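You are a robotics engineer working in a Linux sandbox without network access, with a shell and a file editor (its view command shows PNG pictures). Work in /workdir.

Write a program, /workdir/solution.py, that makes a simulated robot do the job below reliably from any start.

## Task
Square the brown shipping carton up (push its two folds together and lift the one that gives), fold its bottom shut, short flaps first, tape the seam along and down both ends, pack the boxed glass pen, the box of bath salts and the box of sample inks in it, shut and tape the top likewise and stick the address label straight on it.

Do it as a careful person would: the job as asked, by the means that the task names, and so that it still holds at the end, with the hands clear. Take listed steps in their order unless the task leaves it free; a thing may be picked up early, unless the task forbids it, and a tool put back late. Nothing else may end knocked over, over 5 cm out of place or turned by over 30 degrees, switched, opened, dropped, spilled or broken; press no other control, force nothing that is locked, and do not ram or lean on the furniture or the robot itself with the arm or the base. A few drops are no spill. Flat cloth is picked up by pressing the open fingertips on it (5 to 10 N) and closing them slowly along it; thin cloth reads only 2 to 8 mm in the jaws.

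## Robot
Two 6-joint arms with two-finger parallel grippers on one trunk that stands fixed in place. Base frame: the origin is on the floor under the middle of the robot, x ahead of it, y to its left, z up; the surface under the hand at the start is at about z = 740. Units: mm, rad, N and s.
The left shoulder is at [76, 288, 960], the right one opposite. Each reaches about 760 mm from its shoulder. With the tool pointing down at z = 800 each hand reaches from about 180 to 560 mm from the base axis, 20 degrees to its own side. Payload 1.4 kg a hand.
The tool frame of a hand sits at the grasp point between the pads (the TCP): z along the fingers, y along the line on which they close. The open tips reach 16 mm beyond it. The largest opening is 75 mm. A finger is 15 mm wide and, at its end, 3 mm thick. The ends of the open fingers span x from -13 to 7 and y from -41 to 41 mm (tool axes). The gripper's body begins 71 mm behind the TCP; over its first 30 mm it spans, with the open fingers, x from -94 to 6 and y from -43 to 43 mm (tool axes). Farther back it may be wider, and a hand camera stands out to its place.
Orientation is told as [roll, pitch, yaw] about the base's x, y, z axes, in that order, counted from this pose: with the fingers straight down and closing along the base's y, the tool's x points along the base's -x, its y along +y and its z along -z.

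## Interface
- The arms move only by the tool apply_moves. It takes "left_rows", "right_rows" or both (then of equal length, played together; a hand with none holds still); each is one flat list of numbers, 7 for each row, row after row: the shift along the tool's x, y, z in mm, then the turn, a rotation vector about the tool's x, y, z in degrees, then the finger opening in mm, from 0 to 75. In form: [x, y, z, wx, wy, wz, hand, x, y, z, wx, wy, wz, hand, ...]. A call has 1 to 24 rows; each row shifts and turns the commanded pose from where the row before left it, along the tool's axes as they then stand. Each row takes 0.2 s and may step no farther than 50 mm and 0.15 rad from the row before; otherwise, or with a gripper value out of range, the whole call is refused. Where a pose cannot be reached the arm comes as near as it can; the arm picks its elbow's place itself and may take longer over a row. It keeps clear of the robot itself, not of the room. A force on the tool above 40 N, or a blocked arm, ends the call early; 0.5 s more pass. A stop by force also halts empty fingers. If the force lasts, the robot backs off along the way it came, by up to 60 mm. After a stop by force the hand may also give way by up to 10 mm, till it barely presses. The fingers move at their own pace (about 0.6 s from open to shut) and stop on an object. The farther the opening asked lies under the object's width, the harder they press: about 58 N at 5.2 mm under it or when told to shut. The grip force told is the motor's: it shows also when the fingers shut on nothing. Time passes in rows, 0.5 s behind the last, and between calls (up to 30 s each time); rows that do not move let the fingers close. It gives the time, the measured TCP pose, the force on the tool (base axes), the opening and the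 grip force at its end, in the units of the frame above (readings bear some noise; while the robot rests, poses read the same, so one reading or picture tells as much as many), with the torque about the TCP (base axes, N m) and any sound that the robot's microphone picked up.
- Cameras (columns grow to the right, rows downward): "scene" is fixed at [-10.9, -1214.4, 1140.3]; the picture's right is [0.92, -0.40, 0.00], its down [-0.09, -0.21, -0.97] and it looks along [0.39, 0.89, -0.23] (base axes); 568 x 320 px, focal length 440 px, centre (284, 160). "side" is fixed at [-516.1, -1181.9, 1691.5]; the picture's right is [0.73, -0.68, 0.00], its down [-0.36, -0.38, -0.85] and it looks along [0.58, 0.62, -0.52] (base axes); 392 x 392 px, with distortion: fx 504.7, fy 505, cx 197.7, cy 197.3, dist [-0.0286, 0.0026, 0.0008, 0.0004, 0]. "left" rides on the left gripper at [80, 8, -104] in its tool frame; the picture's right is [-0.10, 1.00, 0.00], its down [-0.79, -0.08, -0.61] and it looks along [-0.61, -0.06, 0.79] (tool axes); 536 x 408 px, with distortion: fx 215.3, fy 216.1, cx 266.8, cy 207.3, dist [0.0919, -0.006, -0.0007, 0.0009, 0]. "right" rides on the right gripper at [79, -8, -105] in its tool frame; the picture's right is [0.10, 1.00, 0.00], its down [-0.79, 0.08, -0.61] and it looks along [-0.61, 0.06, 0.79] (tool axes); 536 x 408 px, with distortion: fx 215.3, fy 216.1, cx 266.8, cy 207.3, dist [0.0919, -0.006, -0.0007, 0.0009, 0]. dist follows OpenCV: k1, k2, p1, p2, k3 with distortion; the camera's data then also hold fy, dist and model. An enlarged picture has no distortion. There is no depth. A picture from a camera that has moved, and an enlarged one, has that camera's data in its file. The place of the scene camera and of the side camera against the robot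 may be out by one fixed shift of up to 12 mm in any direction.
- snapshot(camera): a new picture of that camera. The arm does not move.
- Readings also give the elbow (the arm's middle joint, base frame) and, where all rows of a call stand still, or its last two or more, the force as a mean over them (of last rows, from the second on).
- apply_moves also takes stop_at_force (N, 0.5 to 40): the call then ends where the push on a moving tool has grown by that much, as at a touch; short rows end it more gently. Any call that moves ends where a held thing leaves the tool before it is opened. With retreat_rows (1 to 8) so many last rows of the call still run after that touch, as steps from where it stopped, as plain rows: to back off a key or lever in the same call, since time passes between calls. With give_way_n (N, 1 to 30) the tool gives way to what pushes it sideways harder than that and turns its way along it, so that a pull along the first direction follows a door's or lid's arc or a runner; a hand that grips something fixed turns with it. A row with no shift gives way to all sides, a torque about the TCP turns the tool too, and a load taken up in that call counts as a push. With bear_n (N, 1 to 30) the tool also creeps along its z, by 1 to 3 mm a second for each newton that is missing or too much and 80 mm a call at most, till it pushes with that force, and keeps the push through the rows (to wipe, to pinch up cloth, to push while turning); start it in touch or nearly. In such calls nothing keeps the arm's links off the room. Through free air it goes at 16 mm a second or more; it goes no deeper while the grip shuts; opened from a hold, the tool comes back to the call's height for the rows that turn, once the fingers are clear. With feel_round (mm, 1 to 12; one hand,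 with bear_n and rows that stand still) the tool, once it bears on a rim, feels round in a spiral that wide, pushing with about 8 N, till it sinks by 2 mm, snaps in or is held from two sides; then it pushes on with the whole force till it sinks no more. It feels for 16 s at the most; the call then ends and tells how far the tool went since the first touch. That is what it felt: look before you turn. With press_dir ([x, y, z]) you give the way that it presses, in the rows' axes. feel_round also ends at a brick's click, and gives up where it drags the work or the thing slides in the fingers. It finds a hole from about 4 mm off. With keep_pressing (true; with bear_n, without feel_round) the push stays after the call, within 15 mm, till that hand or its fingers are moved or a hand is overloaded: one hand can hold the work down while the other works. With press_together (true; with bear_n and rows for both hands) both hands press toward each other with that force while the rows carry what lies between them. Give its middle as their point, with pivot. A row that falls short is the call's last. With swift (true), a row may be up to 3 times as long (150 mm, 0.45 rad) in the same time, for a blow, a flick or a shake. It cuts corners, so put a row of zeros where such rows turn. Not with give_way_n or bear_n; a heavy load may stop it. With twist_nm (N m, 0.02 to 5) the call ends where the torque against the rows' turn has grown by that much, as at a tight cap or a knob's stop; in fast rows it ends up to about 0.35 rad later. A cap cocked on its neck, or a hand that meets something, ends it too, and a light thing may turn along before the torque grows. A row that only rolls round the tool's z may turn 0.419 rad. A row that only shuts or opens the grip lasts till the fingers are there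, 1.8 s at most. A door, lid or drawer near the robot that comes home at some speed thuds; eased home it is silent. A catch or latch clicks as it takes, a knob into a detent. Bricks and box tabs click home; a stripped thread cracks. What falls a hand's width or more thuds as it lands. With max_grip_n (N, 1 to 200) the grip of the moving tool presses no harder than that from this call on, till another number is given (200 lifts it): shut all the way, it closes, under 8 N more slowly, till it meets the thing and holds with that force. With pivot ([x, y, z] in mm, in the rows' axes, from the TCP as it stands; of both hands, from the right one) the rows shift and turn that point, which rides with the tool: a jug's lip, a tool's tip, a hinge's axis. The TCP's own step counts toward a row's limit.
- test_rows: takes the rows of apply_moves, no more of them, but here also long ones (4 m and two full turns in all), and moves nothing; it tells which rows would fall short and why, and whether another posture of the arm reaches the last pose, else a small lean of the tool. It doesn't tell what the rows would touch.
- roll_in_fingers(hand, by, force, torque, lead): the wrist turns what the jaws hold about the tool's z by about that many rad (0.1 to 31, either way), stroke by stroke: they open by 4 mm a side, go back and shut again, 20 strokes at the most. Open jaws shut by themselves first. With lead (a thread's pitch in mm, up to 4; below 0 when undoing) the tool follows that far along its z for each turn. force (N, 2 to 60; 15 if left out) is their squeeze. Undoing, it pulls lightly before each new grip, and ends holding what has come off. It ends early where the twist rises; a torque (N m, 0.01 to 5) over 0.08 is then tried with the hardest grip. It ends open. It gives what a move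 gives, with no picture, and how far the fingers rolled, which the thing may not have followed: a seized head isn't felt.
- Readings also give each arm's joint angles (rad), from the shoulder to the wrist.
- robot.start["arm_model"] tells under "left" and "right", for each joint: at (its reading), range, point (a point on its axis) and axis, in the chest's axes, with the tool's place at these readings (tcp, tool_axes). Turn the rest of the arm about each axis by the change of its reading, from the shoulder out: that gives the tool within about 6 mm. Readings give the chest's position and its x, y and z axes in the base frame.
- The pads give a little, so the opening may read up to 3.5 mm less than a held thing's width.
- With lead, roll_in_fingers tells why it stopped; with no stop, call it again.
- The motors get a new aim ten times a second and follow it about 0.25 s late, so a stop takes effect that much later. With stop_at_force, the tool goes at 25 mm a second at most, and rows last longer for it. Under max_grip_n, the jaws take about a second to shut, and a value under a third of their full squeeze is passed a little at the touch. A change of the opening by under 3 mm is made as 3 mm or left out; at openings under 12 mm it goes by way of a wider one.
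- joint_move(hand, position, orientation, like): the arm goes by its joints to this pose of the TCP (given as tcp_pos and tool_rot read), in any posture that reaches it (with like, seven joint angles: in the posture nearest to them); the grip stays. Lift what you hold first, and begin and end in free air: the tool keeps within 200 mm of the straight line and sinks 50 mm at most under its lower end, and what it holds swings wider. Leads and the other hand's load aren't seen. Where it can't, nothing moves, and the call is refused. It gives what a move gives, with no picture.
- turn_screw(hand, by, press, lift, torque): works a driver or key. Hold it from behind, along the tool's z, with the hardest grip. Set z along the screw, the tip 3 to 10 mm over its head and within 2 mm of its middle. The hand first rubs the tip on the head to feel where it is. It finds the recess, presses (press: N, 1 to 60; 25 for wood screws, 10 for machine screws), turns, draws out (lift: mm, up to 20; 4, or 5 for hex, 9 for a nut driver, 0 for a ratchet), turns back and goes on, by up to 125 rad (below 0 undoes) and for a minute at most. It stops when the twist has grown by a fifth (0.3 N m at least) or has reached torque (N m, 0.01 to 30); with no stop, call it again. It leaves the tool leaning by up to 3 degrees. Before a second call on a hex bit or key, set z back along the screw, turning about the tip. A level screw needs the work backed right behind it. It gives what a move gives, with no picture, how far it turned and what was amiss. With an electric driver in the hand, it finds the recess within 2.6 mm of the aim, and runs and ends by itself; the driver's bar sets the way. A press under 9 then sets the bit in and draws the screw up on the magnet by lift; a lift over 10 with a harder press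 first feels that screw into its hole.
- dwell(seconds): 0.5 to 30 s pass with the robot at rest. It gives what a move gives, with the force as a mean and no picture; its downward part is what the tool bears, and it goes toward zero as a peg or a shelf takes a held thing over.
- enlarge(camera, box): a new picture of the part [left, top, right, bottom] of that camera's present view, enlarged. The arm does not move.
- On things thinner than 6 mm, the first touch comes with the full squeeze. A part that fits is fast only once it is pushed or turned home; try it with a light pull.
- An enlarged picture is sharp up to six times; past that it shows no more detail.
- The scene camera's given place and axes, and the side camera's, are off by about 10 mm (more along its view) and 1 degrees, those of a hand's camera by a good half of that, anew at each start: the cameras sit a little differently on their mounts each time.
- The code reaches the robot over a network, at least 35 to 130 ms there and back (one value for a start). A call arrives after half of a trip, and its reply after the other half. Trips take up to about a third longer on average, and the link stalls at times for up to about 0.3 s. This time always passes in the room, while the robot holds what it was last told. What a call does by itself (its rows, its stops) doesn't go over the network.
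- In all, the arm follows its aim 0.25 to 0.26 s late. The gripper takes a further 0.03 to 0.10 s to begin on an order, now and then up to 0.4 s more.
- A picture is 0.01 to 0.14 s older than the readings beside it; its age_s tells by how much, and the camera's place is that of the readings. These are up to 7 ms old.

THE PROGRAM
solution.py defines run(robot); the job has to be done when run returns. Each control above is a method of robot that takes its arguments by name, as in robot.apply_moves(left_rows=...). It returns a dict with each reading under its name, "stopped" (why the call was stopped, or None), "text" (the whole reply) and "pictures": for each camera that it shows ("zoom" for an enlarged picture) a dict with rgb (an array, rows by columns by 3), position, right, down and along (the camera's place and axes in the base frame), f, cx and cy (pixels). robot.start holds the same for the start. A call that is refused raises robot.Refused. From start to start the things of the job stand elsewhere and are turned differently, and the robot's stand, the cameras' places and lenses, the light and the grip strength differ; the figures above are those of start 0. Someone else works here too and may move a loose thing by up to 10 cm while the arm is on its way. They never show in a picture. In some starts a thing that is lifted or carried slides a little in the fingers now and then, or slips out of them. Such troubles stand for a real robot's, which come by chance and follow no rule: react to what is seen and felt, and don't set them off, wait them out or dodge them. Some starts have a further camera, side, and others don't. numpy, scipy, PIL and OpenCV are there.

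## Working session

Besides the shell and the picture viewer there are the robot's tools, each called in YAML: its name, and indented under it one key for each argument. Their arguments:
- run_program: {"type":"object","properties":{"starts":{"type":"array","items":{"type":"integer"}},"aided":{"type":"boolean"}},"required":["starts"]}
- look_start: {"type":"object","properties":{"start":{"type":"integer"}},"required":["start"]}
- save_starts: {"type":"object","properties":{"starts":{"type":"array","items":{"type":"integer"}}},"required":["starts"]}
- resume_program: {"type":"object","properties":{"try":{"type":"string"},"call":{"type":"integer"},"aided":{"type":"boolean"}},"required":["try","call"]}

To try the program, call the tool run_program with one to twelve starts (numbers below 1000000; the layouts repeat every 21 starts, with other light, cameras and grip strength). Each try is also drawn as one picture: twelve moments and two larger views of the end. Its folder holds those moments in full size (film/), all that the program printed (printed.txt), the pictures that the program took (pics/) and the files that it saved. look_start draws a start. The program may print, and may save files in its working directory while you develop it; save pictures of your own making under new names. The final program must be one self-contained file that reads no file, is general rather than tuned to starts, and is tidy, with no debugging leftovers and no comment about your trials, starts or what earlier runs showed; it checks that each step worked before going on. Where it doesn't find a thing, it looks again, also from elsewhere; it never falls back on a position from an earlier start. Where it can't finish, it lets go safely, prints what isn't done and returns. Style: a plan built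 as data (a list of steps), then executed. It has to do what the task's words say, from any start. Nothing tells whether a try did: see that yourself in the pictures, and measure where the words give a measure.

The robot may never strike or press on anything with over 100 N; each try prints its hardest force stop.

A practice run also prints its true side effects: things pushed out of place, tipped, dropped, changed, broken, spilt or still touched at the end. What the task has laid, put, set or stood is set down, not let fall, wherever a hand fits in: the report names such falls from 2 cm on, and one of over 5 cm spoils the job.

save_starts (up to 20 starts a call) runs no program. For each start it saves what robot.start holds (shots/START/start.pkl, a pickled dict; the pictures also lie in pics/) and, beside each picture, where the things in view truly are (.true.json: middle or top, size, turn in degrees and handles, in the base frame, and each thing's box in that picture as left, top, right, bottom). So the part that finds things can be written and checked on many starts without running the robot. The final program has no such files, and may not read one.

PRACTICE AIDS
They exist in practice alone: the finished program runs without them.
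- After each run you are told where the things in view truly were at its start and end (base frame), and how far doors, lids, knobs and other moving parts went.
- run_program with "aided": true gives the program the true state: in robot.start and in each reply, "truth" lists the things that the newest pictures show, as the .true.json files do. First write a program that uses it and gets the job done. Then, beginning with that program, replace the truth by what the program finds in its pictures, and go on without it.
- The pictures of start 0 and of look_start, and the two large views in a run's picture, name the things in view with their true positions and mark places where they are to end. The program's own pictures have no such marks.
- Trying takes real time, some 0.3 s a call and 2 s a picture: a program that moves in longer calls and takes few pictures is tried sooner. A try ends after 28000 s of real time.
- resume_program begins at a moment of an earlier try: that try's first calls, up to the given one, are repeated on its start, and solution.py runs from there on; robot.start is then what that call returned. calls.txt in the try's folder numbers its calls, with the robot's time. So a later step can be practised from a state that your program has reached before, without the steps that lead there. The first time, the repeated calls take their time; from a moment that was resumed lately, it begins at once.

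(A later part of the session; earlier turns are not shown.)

```bash
cd /workdir && cat src/job.py
```

```text
# ----------------------------------------------------------------------------------------------------------------------
# The job
# ----------------------------------------------------------------------------------------------------------------------

TAPING_GRASPS = [gun_grasp(True, lean) for lean in (-12, -6, 0)]
GUN_CHOICES = {(False, 30): 0, (False, 22): 0.5, (False, 14): 2, (False, 6): 5, (True, -12): 0, (True, -24): 0.3, (True, 0): 0.3, (True, 10): 2,
               (False, 35): 3, (False, 30, 10): 3, (False, 35, 12): 6, (False, 35, 20): 10, (False, 38, 26): 16, (False, 35, -12): 6}
GUN_GRASPS = [gun_grasp(*choice) for choice in GUN_CHOICES], list(GUN_CHOICES.values())
IDEAL_SITES = {SIDE: (410, -200, -5), BOTTOM: (430, -170, 3), TOP: (450, -165, 3)}
SLANTS = (40, 33)                                                 # by how much the carton may be turned for taping
SHIFTS = np.array(sorted(np.mgrid[-120:121:15, -165:76:15, 0:1].reshape(3, -1).T, key=lambda shift: np.hypot(shift[0], 1.3 * shift[1])))
TURNED_SHIFTS = (SHIFTS[:, None] + np.outer([0, -8, 8], Z)).reshape(-1, 3)
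UNSEEN = [Box(pose(), [0, -1100, 0], [1200, 500, TABLE + 80]), Box(pose(), [-300, 420, 0], [1200, 600, 2000]),
          Box(pose([550, 0, TABLE], rot(Y, 22)), [0, -650, 0], [300, 20, 310])]           # kept clear of till the room is known


CREASED = 40                                                      # the angle from which a flap counts as creased
NO_ROOM = "there is no room to work in"


def shut(carton):
    return carton.folded(WALLS, carton.up, 90)


def roomiest(sites, suits, leeways=(9, 4, 0)):
    """The first of these sites that suits even if the carton misses it by as much as may be."""
    misses = np.array([[1, 0.6, -0.25], [1, 0.6, 0.25], [-1, -0.6, 0]])
    suiting = tee(filter(suits, sites), len(leeways))
    return first((site for leeway, sites in zip(leeways, suiting) for site in sites if all(map(suits, site + leeway * misses))), NO_ROOM)


class Job:
    """For each step, a method that does it and one that tells whether it is done."""

    def __init__(self, robot):
        rig = self.rig = Rig(robot)
        self.calibration, self.sight, self.hands = Calibration(rig), Sight(rig), Handling(rig)
        self.carrying = Carrying(rig, self.sight)
        self.packing, self.taping, self.labelling = Packing(rig, self.carrying), Taping(rig, self.hands), Labelling(rig, self.hands)
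        self.goods = {thing.name: thing for thing in (boxed("pen", "purple", [200, 44, 33], 1.0), boxed("bath salts", "yellow", [100, 55, 40], 2.0),
                                                      boxed("inks", "teal", [80, 52, 45], 1.5))}
        self.gun, self.label = Gun(), Label()
        self.sites, self.slants = {}, {}                           # where the carton is squared and each end closed, how it is taped
        self.stands, self.landings = {}, {}                        # where it can be tumbled, where it shall be when an end has come up
        self.moved, self.packed, self.attempt = set(), set(), 0
        self.label_laid = self.label_pressed = False
        rig.obstacles["unseen"] = UNSEEN

    def see_carton(self):
        """The carton, looked at anew if it has been touched."""
        hands = self.hands
        if hands.guesses:
            hands.place_carton(self.sight.find_carton(hands.guesses, hands.bent))
            hands.guesses = []
        return hands.carton

    # Getting to know the place

    def find_mounts(self):
        for arm in self.rig.arms:
            if not arm.mounted and not arm.find_mount(self.rig.look(arm)):
                arm.find_mount(self.sight.scan(arm.name, (250, 600), (-400, 100)))

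    def mounts_found(self):
        return all(arm.mounted for arm in self.rig.arms)

    def calibrate(self):
        rig, calibration = self.rig, self.calibration
        for arm in (rig.right, rig.left):
            calibration.add(rig.look(arm))
        for arm in (rig.right, rig.left):
            rig.park(rig.other(arm))
            for _ in range(14):
                if calibration.count(arm) >= 8:
                    break
                view = calibration.next_view(arm) if calibration.views else None
                if view is None:
                    calibration.add(self.sight.scan(arm.name, (250, 700), (-500, 50)))
                else:
                    rig.travel(arm, view)
                    calibration.add(rig.look(arm))

    def calibrated(self):
        return all(self.calibration.count(arm) >= 7 for arm in self.rig.arms)

    def survey(self):
        sight = self.sight
        pictures = self.calibration.pictures() + [sight.scan(*area) for area in AREAS[:4]]
        carton = lying_carton(self.calibration.carton, 2)
        sight.table = table = find_table(pictures, carton.corners()[:, 0].min())
        self.rig.obstacles["room"] = room_boxes(table, first([find_board(pictures, table)], "the board with the instructions is not found"))
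        for thing in [self.label, self.gun, *self.goods.values()]:
            sight.search(thing, pictures)
        self.hands.place_carton(carton)
        self.calibration.views.clear()
        del self.rig.obstacles["unseen"]

    def surveyed(self):
        return self.hands.carton is not None

    # Making room

    def plan_taping(self, carton, grasps=TAPING_GRASPS):
        for grasp in grasps:
            with self.rig.right.supposing(**load_of(self.gun, grasp), grip=self.gun.width), self.rig.without(self.gun.name):
                strip = self.taping.plan(shut(carton), grasp)
            if strip:
                return strip
        return None

    def plan_closing(self, carton):
        """How to fold the long flaps, where the seam can be taped as well; or None."""
        return self.plan_taping(carton) and self.hands.plan_folding(carton.folded(SHORT_WALLS, carton.up, 90), LONG_WALLS)

    def suits_lying(self, carton):
        """Whether the carton can be squared and stood up from where it lies."""
        hands = self.hands
        return (self.sight.on_table(carton.frame[:3, 3], 70) and hands.plan_bending(carton, raising(2))
                and hands.plan_bending(carton, overbending(64)) and self.plan_tumble(carton, BOTTOM, 3))

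    def suits_closing(self, carton, slant, leeway):
        """Whether the standing carton can be closed at its site, also if it stands a little nearer or farther."""
        hands, slanted = self.hands, [carton.at([carton.site[0] + off, carton.site[1], slant]) for off in (0, -leeway, leeway)]
        return (self.sight.on_table(carton.frame[:3, 3], 90) and hands.has_room([carton, *slanted], 10) and all(map(self.plan_taping, slanted))
                and hands.plan_push(carton, slanted[0]) and hands.plan_folding(carton, SHORT_WALLS) and self.plan_closing(slanted[0]))

    def suits_turning(self, carton):
        """Whether the carton, with its bottom shut, can be stood upright from where it lies."""
        return self.plan_turn(carton, carton.at(carton.site, TOP))

    def handover_spots(self, thing):
        """Places where a box may be set down for the right hand, and how awkward they are for it."""
        spots = np.array([thing.lying(x, y, yaw) for x in range(240, 541, 20) for y in range(-40, 181, 20) for yaw in range(0, 360, 15)])
        spots = spots[self.carrying.room_at(thing, spots) > 10]
        return spots, self.carrying.rate(self.rig.right, thing, spots, packing_grasps(thing)).min(axis=1)

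    def suits_packing(self, carton, spots):
        """Whether the right hand can pack the carton at its site, with so many places beside it to take each box from."""
        with self.rig.without(carton=carton.boxes()):
            return self.sight.on_table(carton.frame[:3, 3], 85) and self.hands.has_room([carton], 10) and all(
                (self.handover_spots(thing)[1] < 10).sum() >= spots and self.packing.plan(carton, thing, packing_grasps(thing)[0])
                for thing in self.goods.values())

    def choose_sites(self):
        """Chooses where the carton shall lie and stand, as if the gun and the goods were out of the way."""
        tube, sites, stands = Carton(np.eye(4)), self.sites, self.stands
        tray = tube.folded(WALLS, BOTTOM, 90)
        with self.rig.without(self.gun.name, *self.goods):
            for up, carton in ((TOP, tray), (BOTTOM, tube)):
                choices = ((site, slant, leeway) for leeway in (12, 0) for site in IDEAL_SITES[up] + SHIFTS for slant in SLANTS)
                sites[up], self.slants[up], _ = first((c for c in choices if self.suits_closing(carton.at(c[0], up), *c[1:])), NO_ROOM)
            choices = (site for spots in (14, 2) for site in sites[TOP] + SHIFTS[:90] if self.suits_packing(tray.at(site, TOP), spots))
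            self.landings = {BOTTOM: sites[BOTTOM], TOP: first(choices, NO_ROOM)}
            stands[TOP] = roomiest(self.landings[TOP] + TURNED_SHIFTS, lambda site: self.suits_turning(tray.at(site, SIDE)))
            stands[BOTTOM] = roomiest(sites[BOTTOM] + TURNED_SHIFTS, lambda site: self.plan_tumble(tray.at(site, BOTTOM), TOP, 1))
            sites[SIDE] = roomiest(IDEAL_SITES[SIDE] + TURNED_SHIFTS[:300], lambda site: self.suits_lying(tube.at(site, SIDE)), (16, 9, 4, 0))

    def sites_chosen(self):
        return SIDE in self.sites

    def crowding(self, thing, frames):
        """For frames of a thing, by how many mm it reaches into the space that the hands need round the carton."""
        frames, balls, (xs, ys, _) = np.reshape(frames, (-1, 4, 4)), thing.balls(), np.transpose([*self.sites.values(), *self.stands.values(), *self.landings.values()])
        space = Box(pose(), [-500, ys.min() - 330, 0], [xs.max() + 180, ys.max() + 300, 2000])
        centres = balls[:, :3] @ frames[:, :3, :3].transpose(0, 2, 1) + frames[:, None, :3, 3]
        return np.maximum((balls[:, 3] - space.distance(centres)).max(axis=1), 0)

    def crowding_goods(self):
        return [thing for thing in self.goods.values() if thing.name not in self.moved and self.crowding(thing, thing.frame) > 0]

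    def move_goods(self, thing, spots, costs, dragging):
        """The left hand takes a box to the best of these spots. Tells whether it can."""
        choices = np.array([(flipped, lean, roll) for flipped in (0, 1) for lean in range(-40, 41, 10) for roll in (0, -8, 8, -15, 15)])
        grasps, awkward = [box_grasp(thing, *choice) for choice in choices], np.abs(choices) ** [1, 1, 3] @ [0, 0.05, 0.007]
        if dragging and (self.carrying.rate(self.rig.left, thing, thing.frame, grasps) + awkward).min() > 12:
            self.carrying.drag(self.rig.left, thing, grasps, awkward)
        return self.carrying.move(self.rig.left, thing, grasps, awkward, spots, costs)

    def clear_goods(self):
        while self.crowding_goods():
            for dragging, thing in product((False, True), sorted(self.crowding_goods(), key=lambda thing: -thing.frame[1, 3])):
                spots = np.array([thing.lying(x, y, yaw) for x in range(240, 661, 30) for y in range(100, 431, 25) for yaw in range(0, 360, 30)])
                if self.move_goods(thing, spots, self.crowding(thing, spots) / 3 - spots[:, 1, 3] / 60 + thing.span(spots, X) / 60, dragging):
                    self.moved.add(thing.name)
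                    break
            else:
                raise Trouble("the goods cannot be moved out of the way")

    def goods_clear(self):
        return not self.crowding_goods()

    def lay_gun_ready(self):
        """Lays the gun out of the way and so that the right hand can take it in the grasp for taping."""
        gun, right = self.gun, self.rig.right
        spots = np.array([gun.lying(x, y, yaw) for x in range(300, 661, 30) for y in range(-800, -439, 30) for yaw in range(0, 360, 12)])
        costs = self.carrying.rate(right, gun, spots, TAPING_GRASPS).max(axis=1) + self.crowding(gun, spots) / 3
        if not self.carrying.move(right, gun, *GUN_GRASPS, spots, costs):
            raise Trouble("the tape gun cannot be laid ready")
        self.moved.add(gun.name)

    def gun_ready(self):
        gun = self.gun
        within_reach = np.isfinite(self.carrying.rate(self.rig.right, gun, gun.frame, TAPING_GRASPS)).all()
        return within_reach and (gun.name in self.moved or not self.crowding(gun, gun.frame))

    def return_gun(self):
        spots = [nudged(self.gun.home, [x, y, yaw]) for x in (0, -12, 12) for y in (0, -12, 12) for yaw in (0, -8, 8)]
        costs = np.array([sum(gap(spot, self.gun.home)) for spot in spots])
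        if not self.carrying.move(self.rig.right, self.gun, *GUN_GRASPS, spots, costs):
            raise Trouble("the tape gun cannot be put back")

    def gun_returned(self):
        return self.gun.home is None or np.less(gap(self.gun.frame, self.gun.home), (28, 15)).all()

    # Squaring the carton, and turning it

    def slide(self):
        self.hands.expect(self.hands.carton)
        carton = self.see_carton()
        goal = lying_carton(bed_of(carton.copy(corner=90).at(self.sites[SIDE])), carton.corner)
        self.hands.slide(first([self.hands.plan_slide(carton, goal)], "the hands cannot slide the carton"))

    def slid(self):
        carton = self.see_carton()
        near = np.less(gap(bed_of(carton), bed_of(carton.copy(corner=90).at(self.sites[SIDE]))), np.multiply([20, 6], 1 + self.attempt / 2)).all()
        return near and (self.attempt > 2 or self.suits_lying(lying_carton(bed_of(carton), 90)))

    def bend(self, phases):
        carton = self.see_carton()
        self.hands.bend(first([self.hands.plan_bending(carton, phases(carton.corner))], "the hands cannot reach the carton's folds"))

    def open_up(self):
        if self.see_carton().corner < 8 and not self.slid():
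            self.slide()
        self.bend(raising)

    def opened_up(self):
        return self.see_carton().corner > 50

    def square(self):
        self.bend(overbending if self.opened_up() else raising)

    def squared(self):
        return self.see_carton().corner > 85

    def slanted(self, end):
        return np.r_[self.sites[end][:2], self.slants[end]]

    def bring_nearer(self, site):
        """Pushes the standing carton toward a site or, where no push helps, carries it there."""
        def remoteness(carton):
            return np.linalg.norm((carton.site - site) * [1, 1, 2])

        hands, carton = self.hands, self.hands.carton
        goals = [carton.at(site + shift) for shift in SHIFTS[:13]]
        pushes = filter(None, (hands.plan_push(carton, goal) for goal in goals))
        push = next((push for push in pushes if remoteness(push.stages[-1]) < 0.85 * remoteness(carton)), None)
        if push:
            hands.push(push)
        else:
            hands.tumble(first((hands.plan_tumble(carton, goal) for goal in goals), "the hands cannot move the carton"))

    def arrange(self, planner, site):
        """Brings the standing carton to a site, or near it to where the planner has a plan for it, and gives that plan."""
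        def suits(site):
            there = carton.at(site)
            with self.rig.without(carton=there.boxes()):
                return self.sight.on_table(there.frame[:3, 3], 80) and self.hands.has_room([there]) and planner(there)

        for attempt in range(7):
            carton = self.see_carton()
            near = (np.abs(carton.site - site) < np.multiply([20, 20, 7], 1 + attempt / 3 + self.attempt / 2)).all()
            plan = near and planner(carton)
            if plan:
                return plan
            if near or not suits(site):
                site = roomiest(site + TURNED_SHIFTS, suits, (8, 0))
            self.bring_nearer(site)
        raise Trouble("the carton does not come to where the hands can work on it")

    def plan_turn(self, carton, goal):
        return self.sight.on_table(np.array([carton.frame, goal.frame])[:, :3, 3], [[65], [85]]).all() and self.hands.plan_tumble(carton, goal)

    def plan_tumble(self, carton, toward, choices=13):
        """How to give the carton the next quarter turn toward having an end uppermost, or None."""
        stand, landing = self.stands[toward], self.landings[toward]
        if carton.up == SIDE:
            sites = [*np.linspace(landing, stand, int(np.linalg.norm(landing - stand) / 20), False), *stand + SHIFTS[:choices]]
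            goals = (carton.at(site, toward) for site in sites)
        else:
            goals = (goal for site in stand + SHIFTS[:choices] for goal in [carton.at(site, SIDE)] if toward == BOTTOM or self.suits_turning(goal))
        return next(filter(None, (self.plan_turn(carton, goal) for goal in goals)), None)

    def turn_over(self, up):
        """Tumbles the carton by quarter turns till this end of it is uppermost."""
        for _ in range(2):
            carton, planner = self.see_carton(), partial(self.plan_tumble, toward=up)
            if carton.up == SIDE and not self.squared():
                self.square()
            elif carton.up == SIDE:
                self.hands.tumble(first(map(planner, (carton, carton.copy(corner=90))), "the hands cannot turn the carton over"))
            elif carton.up != up:
                self.hands.tumble(self.arrange(planner, self.stands[carton.up]))

    def turned_over(self, up):
        return self.see_carton().up == up

    # Closing an end

    def flap_angles(self, walls, end):
        return [self.see_carton().flaps[wall, end] for wall in walls]

    def fold_short_flaps(self, end):
        self.hands.fold(self.arrange(partial(self.hands.plan_folding, walls=SHORT_WALLS), self.sites[end]))

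    def short_flaps_folded(self, end):
        return min(self.flap_angles(SHORT_WALLS, end)) > 82

    def fold_long_flaps(self, end):
        folded = self.hands.fold(self.arrange(self.plan_closing, self.slanted(end)))
        if not folded and max(self.flap_angles(LONG_WALLS, end)) < CREASED / 2:
            self.fold_short_flaps(end)

    def long_flaps_folded(self, end):
        return min(self.flap_angles(LONG_WALLS, end)) > CREASED

    def tape(self, end):
        rig, gun = self.rig, self.gun
        if not self.long_flaps_folded(end):
            self.fold_long_flaps(end)
        if not self.gun_ready():
            self.lay_gun_ready()
        self.carrying.take(rig.right, gun, self.arrange(self.plan_taping, self.slanted(end)).grasp)
        for _ in range(2):
            self.carrying.regard(rig.right)
            strip = first([self.plan_taping(self.hands.carton, [gun.grasp])], "the gun cannot be drawn over the carton")
            rig.travel(rig.right, strip.start)
        self.taping.tape(strip, shut(self.hands.carton))
        self.carrying.set_down(rig.right, gun.frame)

    def taped(self, end):
        if min(self.flap_angles(LONG_WALLS, end)) > 80:
            if self.sight.taped(self.hands.carton, lenient=self.attempt > 1):
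                return True
            self.hands.expect(self.hands.carton.folded(LONG_WALLS, end, SET * 90))
        return False

    # Packing and labelling

    def pack(self, name):
        thing, right, carrying = self.goods[name], self.rig.right, self.carrying
        grasps = packing_grasps(thing)
        self.arrange(partial(self.packing.plan, thing=thing, grasp=grasps[0]), self.landings[TOP])
        if carrying.rate(right, thing, thing.frame, grasps).min() > 10:
            if not self.move_goods(thing, *self.handover_spots(thing), True):
                raise Trouble(f"the left hand cannot pass the {name} to the right one")
        carrying.take(right, thing, grasps[carrying.rate(right, thing, thing.frame, grasps).argmin()])
        self.packing.lower(self.hands.carton, thing)
        self.hands.expect(self.hands.carton)
        if self.sight.inside(right, thing, self.hands.carton):
            self.packed.add(name)
        else:
            self.sight.search(thing)

    def is_packed(self, name):
        return name in self.packed

    def stick_label(self):
        rig, label, labelling = self.rig, self.label, self.labelling
        if self.label_laid and self.label_on_carton() is None:
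            self.sight.search(label)
            self.label_laid = self.label_pressed = False
        if not self.label_laid:
            self.arrange(partial(labelling.plan, label=label.frame), self.slanted(TOP))
            rig.park(rig.right)
            self.sight.inspect(rig.left, label)
            plan = first([labelling.plan(self.hands.carton, label.frame)], "the label cannot be reached")
            labelling.take(plan.take)
            self.label_laid = True
            labelling.lay(plan.lay, plan.pin)
        self.hands.expect(self.hands.carton)
        labelling.dab(*first([labelling.plan_dabbing(self.hands.carton)], "the label cannot be pressed on"))
        self.label_pressed = True

    def label_on_carton(self):
        """By how many degrees the label on the carton is askew, or None where it isn't seen there."""
        spot = seam_of(self.see_carton()) @ LABEL_SPOT
        for arm, elevations in product(self.rig.arms[::-1], ((60, 88), (40, 65))):
            frame = found_near(self.label, [self.rig.watch(arm, self.label.marks(spot)[0].corners(), (180, 260), elevations)], spot, 30)
            self.note("label seen", frame is not None and gap(frame, spot))
            if frame is not None:
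                return gap(frame, spot)[1]
        return None

    def labelled(self):
        askew = self.label_on_carton() if self.label_pressed else None
        return askew is not None and askew < 10

    def let_go(self):
        self.carrying.recover()

    def hands_empty(self):
        return not self.carrying.loads

    def clear_hands(self):
        for arm in self.rig.arms:
            self.rig.park(arm)

    def hands_clear(self):
        return all(np.abs(arm.q - PARKED[arm.name]).max() < 0.3 for arm in self.rig.arms)


Step = namedtuple("Step", "name do done arguments", defaults=[()])
TRIES = 5


def closing(name, end):
    return [Step(f"fold the short flaps of the {name}", Job.fold_short_flaps, Job.short_flaps_folded, [end]),
            Step(f"fold the long flaps of the {name}", Job.fold_long_flaps, Job.long_flaps_folded, [end]),
            Step(f"tape the {name}", Job.tape, Job.taped, [end])]


TIDYING = [Step("set down what the hands hold", Job.let_go, Job.hands_empty),
           Step("put the tape gun back", Job.return_gun, Job.gun_returned),
           Step("take the hands clear", Job.clear_hands, Job.hands_clear)]
PLAN = [Step("find how the cameras sit on the hands", Job.find_mounts, Job.mounts_found),
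        Step("find the carton and calibrate the arms on it", Job.calibrate, Job.calibrated),
        Step("find the table and the things on it", Job.survey, Job.surveyed),
        Step("choose where to work", Job.choose_sites, Job.sites_chosen),
        Step("move the goods out of the way", Job.clear_goods, Job.goods_clear),
        Step("lay the tape gun ready", Job.lay_gun_ready, Job.gun_ready),
        Step("slide the flat carton to its site", Job.slide, Job.slid),
        Step("push the carton's folds together", Job.open_up, Job.opened_up),
        Step("square the carton", Job.square, Job.squared),
        Step("stand the carton bottom up", Job.turn_over, Job.turned_over, [BOTTOM]),
        *closing("bottom", BOTTOM),
        Step("stand the carton upright", Job.turn_over, Job.turned_over, [TOP]),
        *(Step(f"pack the {name}", Job.pack, Job.is_packed, [name]) for name in SEATS),
        *closing("top", TOP),
        Step("stick the label on", Job.stick_label, Job.labelled)]


def work(job, step):
    """Does a step until its check is passed. Tells whether it was."""
    troubled, job.rig.wariness = False, 0.0
    for attempt in range(TRIES + 1):
        try:
            if troubled:
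                job.carrying.recover()
            job.attempt, job.rig.squeeze, troubled = attempt, 1.5 * attempt * troubled, False
            if step.done(job, *step.arguments):
                return True
            if attempt < TRIES:
                step.do(job, *step.arguments)
        except Exception as trouble:
            print(f"{step.name}: {trouble}")
            troubled = True
    return False


def run(robot):
    job, undone = Job(robot), list(PLAN)
    while undone and work(job, undone[0]):
        undone.pop(0)
    undone += [step for step in TIDYING if not work(job, step)]
    print("Not done: " + "; ".join(step.name for step in undone) if undone else "Done.")
```

run_program:
  starts: [20,63,65,78,80,82]
  aided: false

```text
start 20: the program ran to its end; ended at 1493 s after 915 calls; force stops 0; side effects: none; picture: runs/096_start20/film.png
truly, at the start (base frame, mm): brown shipping carton middle [498.0, -94.0, 742.0], turned -89.0 degrees; boxed glass pen middle [417.0, 143.0, 756.0], turned -94.0 degrees; brown shipping carton inside top [448.0, -95.0, 818.0], turned -89.0 degrees; box of bath salts middle [507.0, 317.0, 760.0], turned 101.0 degrees; box of sample inks middle [557.0, 85.0, 762.0], turned 134.0 degrees; address label middle [681.0, 119.0, 815.0], turned -90.0 degrees; brown shipping carton front bottom flap middle [404.0, -95.0, 742.0], turned to 0.0 degrees (shut 90.0, open 0.0); brown shipping carton left bottom flap middle [407.0, -55.0, 748.0], turned to 0.0 degrees (shut 90.0, open 0.0); brown shipping carton back bottom flap middle [406.0, -245.0, 751.0], turned to 0.0 degrees (shut 90.0, open 0.0); brown shipping carton right bottom flap middle [410.0, -285.0, 744.0], turned to -0.0 degrees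 (shut 90.0, open 0.0); brown shipping carton left wall middle [497.0, -54.0, 748.0], turned to 2.0 degrees (shut 90.0, open 0.0); brown shipping carton back wall middle [500.0, -244.0, 751.0], turned to 178.0 degrees (shut 90.0, open 0.0); brown shipping carton right wall middle [500.0, -284.0, 744.0], turned to 2.0 degrees (shut 90.0, open 0.0); brown shipping carton left top flap middle [587.0, -53.0, 748.0], turned to 0.0 degrees (shut 90.0, open 0.0); brown shipping carton front top flap middle [592.0, -93.0, 742.0], turned to 0.0 degrees (shut 90.0, open 0.0); brown shipping carton back top flap middle [594.0, -243.0, 751.0], turned to 0.0 degrees (shut 90.0, open 0.0)
truly, at the end (base frame, mm): brown shipping carton middle [494.0, -121.0, 797.0], turned -47.0 degrees; boxed glass pen middle [471.0, -140.0, 764.0], turned 130.0 degrees; brown shipping carton inside top [438.0, -173.0, 748.0], turned -47.0 degrees; box of bath salts middle [427.0, -190.0, 767.0], turned 133.0 degrees; box of sample inks middle [421.0, -188.0, 810.0], turned 41.0 degrees; address label middle [410.0, -192.0, 855.0], turned -137.0 degrees; brown shipping carton back top flap middle [410.0, -199.0, 853.0], turned to 90.3 degrees (shut 90.0, open 0.0); brown shipping carton back wall middle [382.0, -225.0, 797.0], turned to 90.1 degrees (shut 90.0, open 0.0); brown shipping carton right top flap middle [492.0, -231.0, 849.0], turned to 90.6 degrees (shut 90.0, open 0.0); brown shipping carton left top flap middle [385.0, -115.0, 849.0], turned to 90.0 degrees (shut 90.0, open 0.0); brown shipping carton right wall middle [517.0, -259.0, 797.0], turned to 89.9 degrees (shut 90.0, open 0.0); brown shipping carton front top flap middle [466.0, -147.0, 853.0], turned to 90.2 degrees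 (shut 90.0, open 0.0); brown shipping carton back bottom flap middle [410.0, -199.0, 742.0], turned to 90.0 degrees (shut 90.0, open 0.0); red tape gun middle [519.0, -481.0, 769.0], turned 8.0 degrees; brown shipping carton right bottom flap middle [492.0, -231.0, 745.0], turned to 89.7 degrees (shut 90.0, open 0.0); brown shipping carton left wall middle [359.0, -87.0, 797.0], turned to 89.9 degrees (shut 90.0, open 0.0)
truly, parts that move: brown shipping carton front bottom flap turns from 90 (shut) to 0 (open) degrees: 0 at the start, 0 to 90.4 on the way, 90 at the end; brown shipping carton left bottom flap turns from 90 (shut) to 0 (open) degrees: 0 at the start, 0 to 142.2 on the way, 89.7 at the end; brown shipping carton back bottom flap turns from 90 (shut) to 0 (open) degrees: 0 at the start, 0 to 90.3 on the way, 90 at the end; brown shipping carton right bottom flap turns from 90 (shut) to 0 (open) degrees: -0 at the start, -0 to 151.7 on the way, 89.7 at the end; brown shipping carton left wall turns from 90 (shut) to 0 (open) degrees: 2 at the start, 2 to 135 on the way, 89.9 at the end; brown shipping carton back wall turns from 90 (shut) to 0 (open) degrees: 178 at the start, 45 to 178 on the way, 90.1 at the end; brown shipping carton right wall turns from 90 (shut) to 0 (open) degrees: 2 at the start, 2 to 135 on the way, 89.9 at the end; brown shipping carton left top flap turns from 90 (shut) to 0 (open) degrees: 0 at the start, 0 to 146.5 on the way, 90 at the end
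Done.

start 63: the program ran to its end; ended at 1702 s after 1039 calls; force stops 0; side effects: none; picture: runs/096_start63/film.png
truly, at the start (base frame, mm): brown shipping carton middle [401.0, -168.0, 742.0], turned -86.0 degrees; boxed glass pen middle [242.0, 63.0, 756.0], turned -83.0 degrees; brown shipping carton inside top [352.0, -172.0, 818.0], turned -86.0 degrees; box of bath salts middle [381.0, 147.0, 760.0], turned -46.0 degrees; box of sample inks middle [416.0, 22.0, 762.0], turned 27.0 degrees; address label middle [534.0, 62.0, 815.0], turned -78.0 degrees; brown shipping carton back bottom flap middle [319.0, -325.0, 751.0], turned to 0.0 degrees (shut 90.0, open 0.0); brown shipping carton front bottom flap middle [308.0, -175.0, 742.0], turned to 0.0 degrees (shut 90.0, open 0.0); brown shipping carton left bottom flap middle [308.0, -135.0, 748.0], turned to 0.0 degrees (shut 90.0, open 0.0); brown shipping carton back wall middle [413.0, -317.0, 751.0], turned to 178.0 degrees (shut 90.0, open 0.0); brown shipping carton right bottom flap middle [326.0, -364.0, 744.0], turned to -0.0 degrees (shut 90.0, open 0.0); brown shipping carton left wall middle [398.0, -128.0, 748.0], turned to 2.0 degrees (shut 90.0, open 0.0); brown shipping carton right wall middle [416.0, -357.0, 744.0], turned to 2.0 degrees (shut 90.0, open 0.0); brown shipping carton back top flap middle [506.0, -310.0, 751.0], turned to 0.0 degrees (shut 90.0, open 0.0); brown shipping carton front top flap middle [495.0, -161.0, 742.0], turned to 0.0 degrees (shut 90.0, open 0.0); brown shipping carton left top flap middle [488.0, -121.0, 748.0], turned to 0.0 degrees (shut 90.0, open 0.0)
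truly, at the end (base frame, mm): brown shipping carton middle [477.0, -120.0, 797.0], turned -56.0 degrees; boxed glass pen middle [455.0, -134.0, 764.0], turned 124.0 degrees; brown shipping carton inside top [413.0, -163.0, 748.0], turned -56.0 degrees; box of bath salts middle [400.0, -176.0, 767.0], turned -57.0 degrees; box of sample inks middle [397.0, -172.0, 810.0], turned 33.0 degrees; address label middle [385.0, -175.0, 855.0], turned -146.0 degrees; brown shipping carton back top flap middle [379.0, -182.0, 853.0], turned to 90.3 degrees (shut 90.0, open 0.0); brown shipping carton back wall middle [347.0, -203.0, 797.0], turned to 89.3 degrees (shut 90.0, open 0.0); brown shipping carton right top flap middle [456.0, -227.0, 849.0], turned to 90.0 degrees (shut 90.0, open 0.0); brown shipping carton right wall middle [476.0, -259.0, 797.0], turned to 90.7 degrees (shut 90.0, open 0.0); brown shipping carton front top flap middle [445.0, -141.0, 853.0], turned to 90.2 degrees (shut 90.0, open 0.0); brown shipping carton left top flap middle [368.0, -97.0, 849.0], turned to 90.0 degrees (shut 90.0, open 0.0); brown shipping carton back bottom flap middle [379.0, -182.0, 742.0], turned to 90.0 degrees (shut 90.0, open 0.0); brown shipping carton right bottom flap middle [456.0, -227.0, 745.0], turned to 89.7 degrees (shut 90.0, open 0.0); red tape gun middle [400.0, -634.0, 769.0], turned 5.0 degrees; brown shipping carton left wall middle [347.0, -64.0, 797.0], turned to 90.7 degrees (shut 90.0, open 0.0)
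truly, parts that move: brown shipping carton back bottom flap turns from 90 (shut) to 0 (open) degrees: 0 at the start, -1.1 to 90.3 on the way, 90 at the end; brown shipping carton front bottom flap turns from 90 (shut) to 0 (open) degrees: 0 at the start, -1.3 to 90.3 on the way, 90 at the end; brown shipping carton left bottom flap turns from 90 (shut) to 0 (open) degrees: 0 at the start, 0 to 140 on the way, 89.7 at the end; brown shipping carton back wall turns from 90 (shut) to 0 (open) degrees: 178 at the start, 45 to 178 on the way, 89.3 at the end; brown shipping carton right bottom flap turns from 90 (shut) to 0 (open) degrees: -0 at the start, -0 to 148.8 on the way, 89.7 at the end; brown shipping carton left wall turns from 90 (shut) to 0 (open) degrees: 2 at the start, 2 to 135 on the way, 90.7 at the end; brown shipping carton right wall turns from 90 (shut) to 0 (open) degrees: 2 at the start, 2 to 135 on the way, 90.7 at the end; brown shipping carton back top flap turns from 90 (shut) to 0 (open) degrees: 0 at the start, -0.5 to 90.3 on the way, 90.3 at the end
Done.

start 65: the program ran to its end; ended at 2035 s after 1229 calls; force stops 0; side effects: none; picture: runs/096_start65/film.png
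truly, at the start (base frame, mm): brown shipping carton middle [435.0, -143.0, 742.0], turned -103.0 degrees; boxed glass pen middle [244.0, 52.0, 756.0], turned -89.0 degrees; brown shipping carton inside top [387.0, -132.0, 818.0], turned -103.0 degrees; box of bath salts middle [368.0, 183.0, 760.0], turned 29.0 degrees; box of sample inks middle [393.0, 74.0, 762.0], turned -153.0 degrees; address label middle [499.0, 68.0, 815.0], turned -99.0 degrees; brown shipping carton back bottom flap middle [311.0, -269.0, 751.0], turned to 0.0 degrees (shut 90.0, open 0.0); brown shipping carton front bottom flap middle [344.0, -123.0, 742.0], turned to 0.0 degrees (shut 90.0, open 0.0); brown shipping carton back wall middle [403.0, -289.0, 751.0], turned to 178.0 degrees (shut 90.0, open 0.0); brown shipping carton left bottom flap middle [356.0, -85.0, 748.0], turned to 0.0 degrees (shut 90.0, open 0.0); brown shipping carton left wall middle [444.0, -104.0, 748.0], turned to 2.0 degrees (shut 90.0, open 0.0); brown shipping carton right bottom flap middle [306.0, -309.0, 744.0], turned to -0.0 degrees (shut 90.0, open 0.0); brown shipping carton right wall middle [394.0, -329.0, 744.0], turned to 2.0 degrees (shut 90.0, open 0.0); brown shipping carton back top flap middle [494.0, -310.0, 751.0], turned to 0.0 degrees (shut 90.0, open 0.0); brown shipping carton front top flap middle [527.0, -163.0, 742.0], turned to 0.0 degrees (shut 90.0, open 0.0); label feeder middle [524.0, 64.0, 777.0], turned -99.0 degrees
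truly, at the end (base frame, mm): brown shipping carton middle [533.0, -118.0, 797.0], turned -61.0 degrees; boxed glass pen middle [506.0, -130.0, 764.0], turned 120.0 degrees; brown shipping carton inside top [466.0, -156.0, 748.0], turned -61.0 degrees; box of bath salts middle [455.0, -163.0, 767.0], turned 118.0 degrees; box of sample inks middle [450.0, -166.0, 810.0], turned -152.0 degrees; address label middle [499.0, 68.0, 815.0], turned -99.0 degrees; brown shipping carton back top flap middle [434.0, -177.0, 853.0], turned to 90.3 degrees (shut 90.0, open 0.0); brown shipping carton back wall middle [401.0, -196.0, 797.0], turned to 91.2 degrees (shut 90.0, open 0.0); brown shipping carton right top flap middle [505.0, -226.0, 849.0], turned to 90.0 degrees (shut 90.0, open 0.0); brown shipping carton right wall middle [524.0, -259.0, 797.0], turned to 88.8 degrees (shut 90.0, open 0.0); red tape gun middle [409.0, -598.0, 769.0], turned 0.0 degrees; brown shipping carton front top flap middle [500.0, -137.0, 853.0], turned to 90.3 degrees (shut 90.0, open 0.0); brown shipping carton left top flap middle [429.0, -88.0, 849.0], turned to 90.0 degrees (shut 90.0, open 0.0); brown shipping carton back bottom flap middle [434.0, -177.0, 742.0], turned to 90.0 degrees (shut 90.0, open 0.0); brown shipping carton right bottom flap middle [505.0, -226.0, 745.0], turned to 89.7 degrees (shut 90.0, open 0.0); label feeder middle [524.0, 64.0, 777.0], turned -99.0 degrees
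truly, parts that move: brown shipping carton back bottom flap turns from 90 (shut) to 0 (open) degrees: 0 at the start, 0 to 90.3 on the way, 90 at the end; brown shipping carton front bottom flap turns from 90 (shut) to 0 (open) degrees: 0 at the start, 0 to 90.3 on the way, 90 at the end; brown shipping carton back wall turns from 90 (shut) to 0 (open) degrees: 178 at the start, 45 to 178 on the way, 91.2 at the end; brown shipping carton left bottom flap turns from 90 (shut) to 0 (open) degrees: 0 at the start, 0 to 144.7 on the way, 89.7 at the end; brown shipping carton left wall turns from 90 (shut) to 0 (open) degrees: 2 at the start, 2 to 135 on the way, 88.8 at the end; brown shipping carton right bottom flap turns from 90 (shut) to 0 (open) degrees: -0 at the start, -0 to 147.2 on the way, 89.7 at the end; brown shipping carton right wall turns from 90 (shut) to 0 (open) degrees: 2 at the start, 2 to 135 on the way, 88.8 at the end; brown shipping carton back top flap turns from 90 (shut) to 0 (open) degrees: 0 at the start, 0 to 90.3 on the way, 90.3 at the end
push the carton's folds together: the fingertips have slipped off the carton
stand the carton bottom up: the hands cannot turn the carton over
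stand the carton bottom up: the hands cannot turn the carton over
stand the carton bottom up: the hands cannot turn the carton over
stand the carton bottom up: the hands cannot turn the carton over
tape the top: the hands cannot move the carton
tape the top: a move has been stopped short
tape the top: a move has been stopped short
tape the top: a move has been stopped short
tape the top: a move has been stopped short
Not done: tape the top; stick the label on

start 78: the program ran to its end; ended at 2124 s after 1251 calls; force stops 0; side effects: none; picture: runs/096_start78/film.png
truly, at the start (base frame, mm): boxed glass pen middle [266.0, 76.0, 756.0], turned 81.0 degrees; brown shipping carton inside top [258.0, -253.0, 818.0], turned -77.0 degrees; box of bath salts middle [388.0, 132.0, 760.0], turned -91.0 degrees; box of sample inks middle [385.0, -26.0, 762.0], turned -3.0 degrees; address label middle [492.0, 17.0, 815.0], turned -91.0 degrees; brown shipping carton left wall middle [297.0, -203.0, 748.0], turned to 2.0 degrees (shut 90.0, open 0.0); brown shipping carton front top flap middle [398.0, -220.0, 742.0], turned to 0.0 degrees (shut 90.0, open 0.0); brown shipping carton left top flap middle [385.0, -182.0, 748.0], turned to 0.0 degrees (shut 90.0, open 0.0); brown shipping carton back wall middle [342.0, -388.0, 751.0], turned to 178.0 degrees (shut 90.0, open 0.0); brown shipping carton front bottom flap middle [215.0, -264.0, 742.0], turned to 0.0 degrees (shut 90.0, open 0.0); brown shipping carton left bottom flap middle [210.0, -224.0, 748.0], turned to 0.0 degrees (shut 90.0, open 0.0); brown shipping carton back top flap middle [433.0, -366.0, 751.0], turned to 0.0 degrees (shut 90.0, open 0.0); brown shipping carton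 back bottom flap middle [250.0, -409.0, 751.0], turned to 0.0 degrees (shut 90.0, open 0.0); label feeder middle [518.0, 17.0, 777.0], turned -91.0 degrees; leaflet middle [731.0, -313.0, 873.0], turned -93.0 degrees
truly, at the end (base frame, mm): brown shipping carton middle [483.0, -135.0, 797.0], turned -51.0 degrees; boxed glass pen middle [460.0, -153.0, 764.0], turned 126.0 degrees; brown shipping carton inside top [424.0, -183.0, 748.0], turned -51.0 degrees; box of bath salts middle [411.0, -195.0, 767.0], turned -52.0 degrees; box of sample inks middle [409.0, -196.0, 810.0], turned 38.0 degrees; address label middle [396.0, -199.0, 855.0], turned -143.0 degrees; brown shipping carton back top flap middle [394.0, -208.0, 853.0], turned to 90.2 degrees (shut 90.0, open 0.0); brown shipping carton back wall middle [364.0, -232.0, 797.0], turned to 90.4 degrees (shut 90.0, open 0.0); brown shipping carton right top flap middle [473.0, -245.0, 849.0], turned to 90.1 degrees (shut 90.0, open 0.0); brown shipping carton left top flap middle [375.0, -122.0, 849.0], turned to 89.9 degrees (shut 90.0, open 0.0); brown shipping carton right wall middle [497.0, -274.0, 797.0], turned to 89.6 degrees (shut 90.0, open 0.0); brown shipping carton front top flap middle [454.0, -159.0, 853.0], turned to 90.2 degrees (shut 90.0, open 0.0); brown shipping carton back bottom flap middle [394.0, -208.0, 742.0], turned to 90.0 degrees (shut 90.0, open 0.0); brown shipping carton left wall middle [350.0, -93.0, 797.0], turned to 89.6 degrees (shut 90.0, open 0.0); brown shipping carton left bottom flap middle [375.0, -122.0, 745.0], turned to 89.7 degrees (shut 90.0, open 0.0); brown shipping carton front bottom flap middle [454.0, -159.0, 742.0], turned to 90.0 degrees (shut 90.0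, open 0.0)
truly, parts that move: brown shipping carton left wall turns from 90 (shut) to 0 (open) degrees: 2 at the start, 2 to 135 on the way, 89.6 at the end; brown shipping carton front top flap turns from 90 (shut) to 0 (open) degrees: 0 at the start, -0.2 to 90.3 on the way, 90.2 at the end; brown shipping carton left top flap turns from 90 (shut) to 0 (open) degrees: 0 at the start, 0 to 145.9 on the way, 89.9 at the end; brown shipping carton back wall turns from 90 (shut) to 0 (open) degrees: 178 at the start, 45 to 178 on the way, 90.4 at the end; brown shipping carton front bottom flap turns from 90 (shut) to 0 (open) degrees: 0 at the start, 0 to 90.4 on the way, 90 at the end; brown shipping carton left bottom flap turns from 90 (shut) to 0 (open) degrees: 0 at the start, 0 to 136.8 on the way, 89.7 at the end; brown shipping carton back top flap turns from 90 (shut) to 0 (open) degrees: 0 at the start, 0 to 90.3 on the way, 90.2 at the end; brown shipping carton back bottom flap turns from 90 (shut) to 0 (open) degrees: 0 at the start, 0 to 90.3 on the way, 90 at the end
Done.

start 80: the program ran to its end; ended at 629 s after 299 calls; force stops 0; side effects: none; picture: runs/096_start80/film.png
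truly, at the start (base frame, mm): brown shipping carton middle [412.0, -225.0, 742.0], turned -85.0 degrees; boxed glass pen middle [305.0, 75.0, 756.0], turned -91.0 degrees; brown shipping carton inside top [362.0, -229.0, 818.0], turned -85.0 degrees; box of bath salts middle [408.0, 25.0, 760.0], turned -70.0 degrees; box of sample inks middle [555.0, 118.0, 762.0], turned -104.0 degrees; address label middle [586.0, -68.0, 815.0], turned -67.0 degrees; brown shipping carton front bottom flap middle [318.0, -233.0, 742.0], turned to 0.0 degrees (shut 90.0, open 0.0); brown shipping carton left bottom flap middle [319.0, -193.0, 748.0], turned to 0.0 degrees (shut 90.0, open 0.0); brown shipping carton back bottom flap middle [331.0, -383.0, 751.0], turned to 0.0 degrees (shut 90.0, open 0.0); brown shipping carton left wall middle [408.0, -185.0, 748.0], turned to 2.0 degrees (shut 90.0, open 0.0); brown shipping carton back wall middle [425.0, -374.0, 751.0], turned to 178.0 degrees (shut 90.0, open 0.0); brown shipping carton front top flap middle [505.0, -217.0, 742.0], turned to 0.0 degrees (shut 90.0, open 0.0); brown shipping carton left top flap middle [498.0, -177.0, 748.0], turned to 0.0 degrees (shut 90.0, open 0.0); brown shipping carton back top flap middle [518.0, -366.0, 751.0], turned to 0.0 degrees (shut 90.0, open 0.0); label feeder middle [610.0, -58.0, 777.0], turned -67.0 degrees; red tape gun middle [496.0, -623.0, 769.0], turned 29.0 degrees
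truly, at the end (base frame, mm): brown shipping carton middle [299.0, -189.0, 742.0], turned -91.0 degrees; boxed glass pen middle [301.0, 267.0, 756.0], turned -91.0 degrees; box of bath salts middle [391.0, 295.0, 760.0], turned 90.0 degrees; box of sample inks middle [508.0, 253.0, 762.0], turned -92.0 degrees; address label middle [586.0, -68.0, 815.0], turned -67.0 degrees; brown shipping carton right wall middle [297.0, -307.0, 819.0], turned to 89.3 degrees (shut 90.0, open 0.0); brown shipping carton right bottom flap middle [207.0, -305.0, 818.0], turned to -0.0 degrees (shut 90.0, open 0.0); brown shipping carton back wall middle [299.0, -191.0, 895.0], turned to 90.7 degrees (shut 90.0, open 0.0); brown shipping carton right top flap middle [387.0, -308.0, 818.0], turned to 0.6 degrees (shut 90.0, open 0.0); brown shipping carton back bottom flap middle [205.0, -189.0, 895.0], turned to 0.3 degrees (shut 90.0, open 0.0); brown shipping carton back top flap middle [393.0, -193.0, 896.0], turned to -1.1 degrees (shut 90.0, open 0.0); brown shipping carton front bottom flap middle [206.0, -187.0, 742.0], turned to 0.7 degrees (shut 90.0, open 0.0); brown shipping carton front top flap middle [393.0, -191.0, 742.0], turned to 1.1 degrees (shut 90.0, open 0.0); brown shipping carton left wall middle [302.0, -73.0, 819.0], turned to 89.3 degrees (shut 90.0, open 0.0); brown shipping carton left bottom flap middle [212.0, -71.0, 819.0], turned to 0.0 degrees (shut 90.0, open 0.0); brown shipping carton left top flap middle [392.0, -75.0, 819.0], turned to 0.7 degrees (shut 90.0, open 0.0)
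truly, parts that move: brown shipping carton front bottom flap turns from 90 (shut) to 0 (open) degrees: 0 at the start, 0 to 1.3 on the way, 0.7 at the end; brown shipping carton left bottom flap turns from 90 (shut) to 0 (open) degrees: 0 at the start, 0 to 0 on the way, 0 at the end; brown shipping carton back bottom flap turns from 90 (shut) to 0 (open) degrees: 0 at the start, 0 to 0.3 on the way, 0.3 at the end; brown shipping carton left wall turns from 90 (shut) to 0 (open) degrees: 2 at the start, 2 to 135 on the way, 89.3 at the end; brown shipping carton back wall turns from 90 (shut) to 0 (open) degrees: 178 at the start, 45 to 178 on the way, 90.7 at the end; brown shipping carton front top flap turns from 90 (shut) to 0 (open) degrees: 0 at the start, 0 to 4.2 on the way, 1.1 at the end; brown shipping carton left top flap turns from 90 (shut) to 0 (open) degrees: 0 at the start, -6.5 to 1.4 on the way, 0.7 at the end; brown shipping carton back top flap turns from 90 (shut) to 0 (open) degrees: 0 at the start, -1.5 to 0 on the way, -1.1 at the end
move the goods out of the way: a hand has lost what it held
stand the carton bottom up: the hands cannot turn the carton over
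stand the carton bottom up: the hands cannot turn the carton over
stand the carton bottom up: the hands cannot turn the carton over
stand the carton bottom up: the hands cannot turn the carton over
Not done: stand the carton bottom up; fold the short flaps of the bottom; fold the long flaps of the bottom; tape the bottom; stand the carton upright; pack the pen; pack the bath salts; pack the inks; fold the short flaps of the top; fold the long flaps of the top; tape the top; stick the label on

start 82: the program ran to its end; ended at 386 s after 235 calls; force stops 1, the hardest at 40 N; side effects: boxed glass pen was let fall 4 cm into its place; picture: runs/096_start82/film.png
truly, at the start (base frame, mm): brown shipping carton middle [402.0, -219.0, 742.0], turned -105.0 degrees; boxed glass pen middle [249.0, 150.0, 756.0], turned -78.0 degrees; brown shipping carton inside top [354.0, -206.0, 818.0], turned -105.0 degrees; box of bath salts middle [404.0, 171.0, 760.0], turned 9.0 degrees; box of sample inks middle [353.0, -24.0, 762.0], turned -8.0 degrees; address label middle [500.0, 20.0, 815.0], turned -90.0 degrees; brown shipping carton left bottom flap middle [326.0, -157.0, 748.0], turned to 0.0 degrees (shut 90.0, open 0.0); brown shipping carton front bottom flap middle [311.0, -194.0, 742.0], turned to 0.0 degrees (shut 90.0, open 0.0); brown shipping carton left wall middle [412.0, -180.0, 748.0], turned to 2.0 degrees (shut 90.0, open 0.0); brown shipping carton back bottom flap middle [271.0, -339.0, 751.0], turned to 0.0 degrees (shut 90.0, open 0.0); brown shipping carton back wall middle [362.0, -364.0, 751.0], turned to 178.0 degrees (shut 90.0, open 0.0); brown shipping carton right bottom flap middle [264.0, -378.0, 744.0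], turned to -0.0 degrees (shut 90.0, open 0.0); brown shipping carton left top flap middle [499.0, -204.0, 748.0], turned to 0.0 degrees (shut 90.0, open 0.0); brown shipping carton front top flap middle [492.0, -244.0, 742.0], turned to 0.0 degrees (shut 90.0, open 0.0); label feeder middle [526.0, 20.0, 777.0], turned -90.0 degrees; brown shipping carton right wall middle [351.0, -403.0, 744.0], turned to 2.0 degrees (shut 90.0, open 0.0)
truly, at the end (base frame, mm): brown shipping carton middle [402.0, -219.0, 742.0], turned -105.0 degrees; boxed glass pen middle [541.0, 343.0, 756.0], turned 84.0 degrees; brown shipping carton inside top [354.0, -206.0, 818.0], turned -105.0 degrees; box of bath salts middle [404.0, 171.0, 760.0], turned 9.0 degrees; box of sample inks middle [352.0, -22.0, 762.0], turned -8.0 degrees; address label middle [500.0, 20.0, 815.0], turned -90.0 degrees; brown shipping carton back bottom flap middle [271.0, -339.0, 751.0], turned to 0.0 degrees (shut 90.0, open 0.0); brown shipping carton right bottom flap middle [264.0, -378.0, 744.0], turned to -0.0 degrees (shut 90.0, open 0.0); brown shipping carton back wall middle [362.0, -364.0, 751.0], turned to 178.0 degrees (shut 90.0, open 0.0); brown shipping carton right wall middle [351.0, -403.0, 744.0], turned to 2.0 degrees (shut 90.0, open 0.0); brown shipping carton right top flap middle [438.0, -426.0, 744.0], turned to -0.0 degrees (shut 90.0, open 0.0); brown shipping carton back top flap middle [452.0, -389.0, 751.0], turned to 0.0 degrees (shut 90.0, open 0.0); brown shipping carton front bottom flap middle [311.0, -194.0, 742.0], turned to 0.0 degrees (shut 90.0, open 0.0); brown shipping carton left bottom flap middle [326.0, -157.0, 748.0], turned to 0.0 degrees (shut 90.0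, open 0.0); brown shipping carton left wall middle [412.0, -180.0, 748.0], turned to 2.0 degrees (shut 90.0, open 0.0); red tape gun middle [389.0, -641.0, 769.0], turned 10.0 degrees
truly, parts that move: brown shipping carton left bottom flap turns from 90 (shut) to 0 (open) degrees: 0 at the start, 0 to 0 on the way, 0 at the end; brown shipping carton front bottom flap turns from 90 (shut) to 0 (open) degrees: 0 at the start, 0 to 0 on the way, 0 at the end; brown shipping carton left wall turns from 90 (shut) to 0 (open) degrees: 2 at the start, 2 to 2 on the way, 2 at the end; brown shipping carton back bottom flap turns from 90 (shut) to 0 (open) degrees: 0 at the start, 0 to 0 on the way, 0 at the end; brown shipping carton back wall turns from 90 (shut) to 0 (open) degrees: 178 at the start, 178 to 178 on the way, 178 at the end; brown shipping carton right bottom flap turns from 90 (shut) to 0 (open) degrees: -0 at the start, -0 to -0 on the way, -0 at the end; brown shipping carton left top flap turns from 90 (shut) to 0 (open) degrees: 0 at the start, 0 to 0 on the way, 0 at the end; brown shipping carton front top flap turns from 90 (shut) to 0 (open) degrees: 0 at the start, 0 to 0 on the way, 0 at the end
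move the goods out of the way: a move has been stopped short
move the goods out of the way: a move has been stopped short
move the goods out of the way: a move has been stopped short
move the goods out of the way: a move has been stopped short
move the goods out of the way: a move has been stopped short
Not done: move the goods out of the way; lay the tape gun ready; slide the flat carton to its site; push the carton's folds together; square the carton; stand the carton bottom up; fold the short flaps of the bottom; fold the long flaps of the bottom; tape the bottom; stand the carton upright; pack the pen; pack the bath salts; pack the inks; fold the short flaps of the top; fold the long flaps of the top; tape the top; stick the label on
```

```bash
cd /workdir && cp -r src src_old_096
ls runs/096_start82 runs/096_start82/film; tail -45 runs/096_start82/calls.txt | cut -c1-220
```

```text
runs/096_start82:
calls.txt
film
film.png
pics
printed.txt
solution.py

runs/096_start82/film:
00_0s.png
01_21s.png
02_43s.png
03_61s.png
04_88s.png
05_135s.png
06_171s.png
07_204s.png
08_247s.png
09_291s.png
10_346s.png
11_386s.png
191 328.2 s apply_moves
192 329.0 s apply_moves
193 329.9 s joint_move
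194 331.3 s apply_moves
195 332.8 s apply_moves
196 334.3 s apply_moves
197 335.5 s apply_moves
198 337.1 s apply_moves
199 337.2 s snapshot
200 340.2 s apply_moves
201 344.4 s apply_moves
202 345.2 s joint_move
203 346.2 s apply_moves
204 347.0 s apply_moves
205 347.1 s snapshot
206 348.6 s apply_moves
207 349.4 s apply_moves
208 350.5 s apply_moves
209 351.3 s apply_moves
210 352.1 s apply_moves
211 352.9 s apply_moves
212 356.0 s apply_moves
213 357.2 s apply_moves
214 357.3 s snapshot
215 359.1 s apply_moves
216 363.1 s apply_moves
217 364.0 s joint_move
218 364.1 s snapshot
219 365.3 s apply_moves
220 366.9 s dwell
221 367.7 s joint_move
222 368.7 s apply_moves
223 369.6 s joint_move
224 370.6 s apply_moves
225 374.5 s apply_moves
226 374.6 s snapshot
227 376.1 s apply_moves
228 376.9 s apply_moves
229 377.8 s apply_moves
230 379.2 s apply_moves
231 380.4 s apply_moves
232 382.0 s apply_moves
233 382.1 s snapshot
234 384.8 s apply_moves
235 385.6 s joint_move
```

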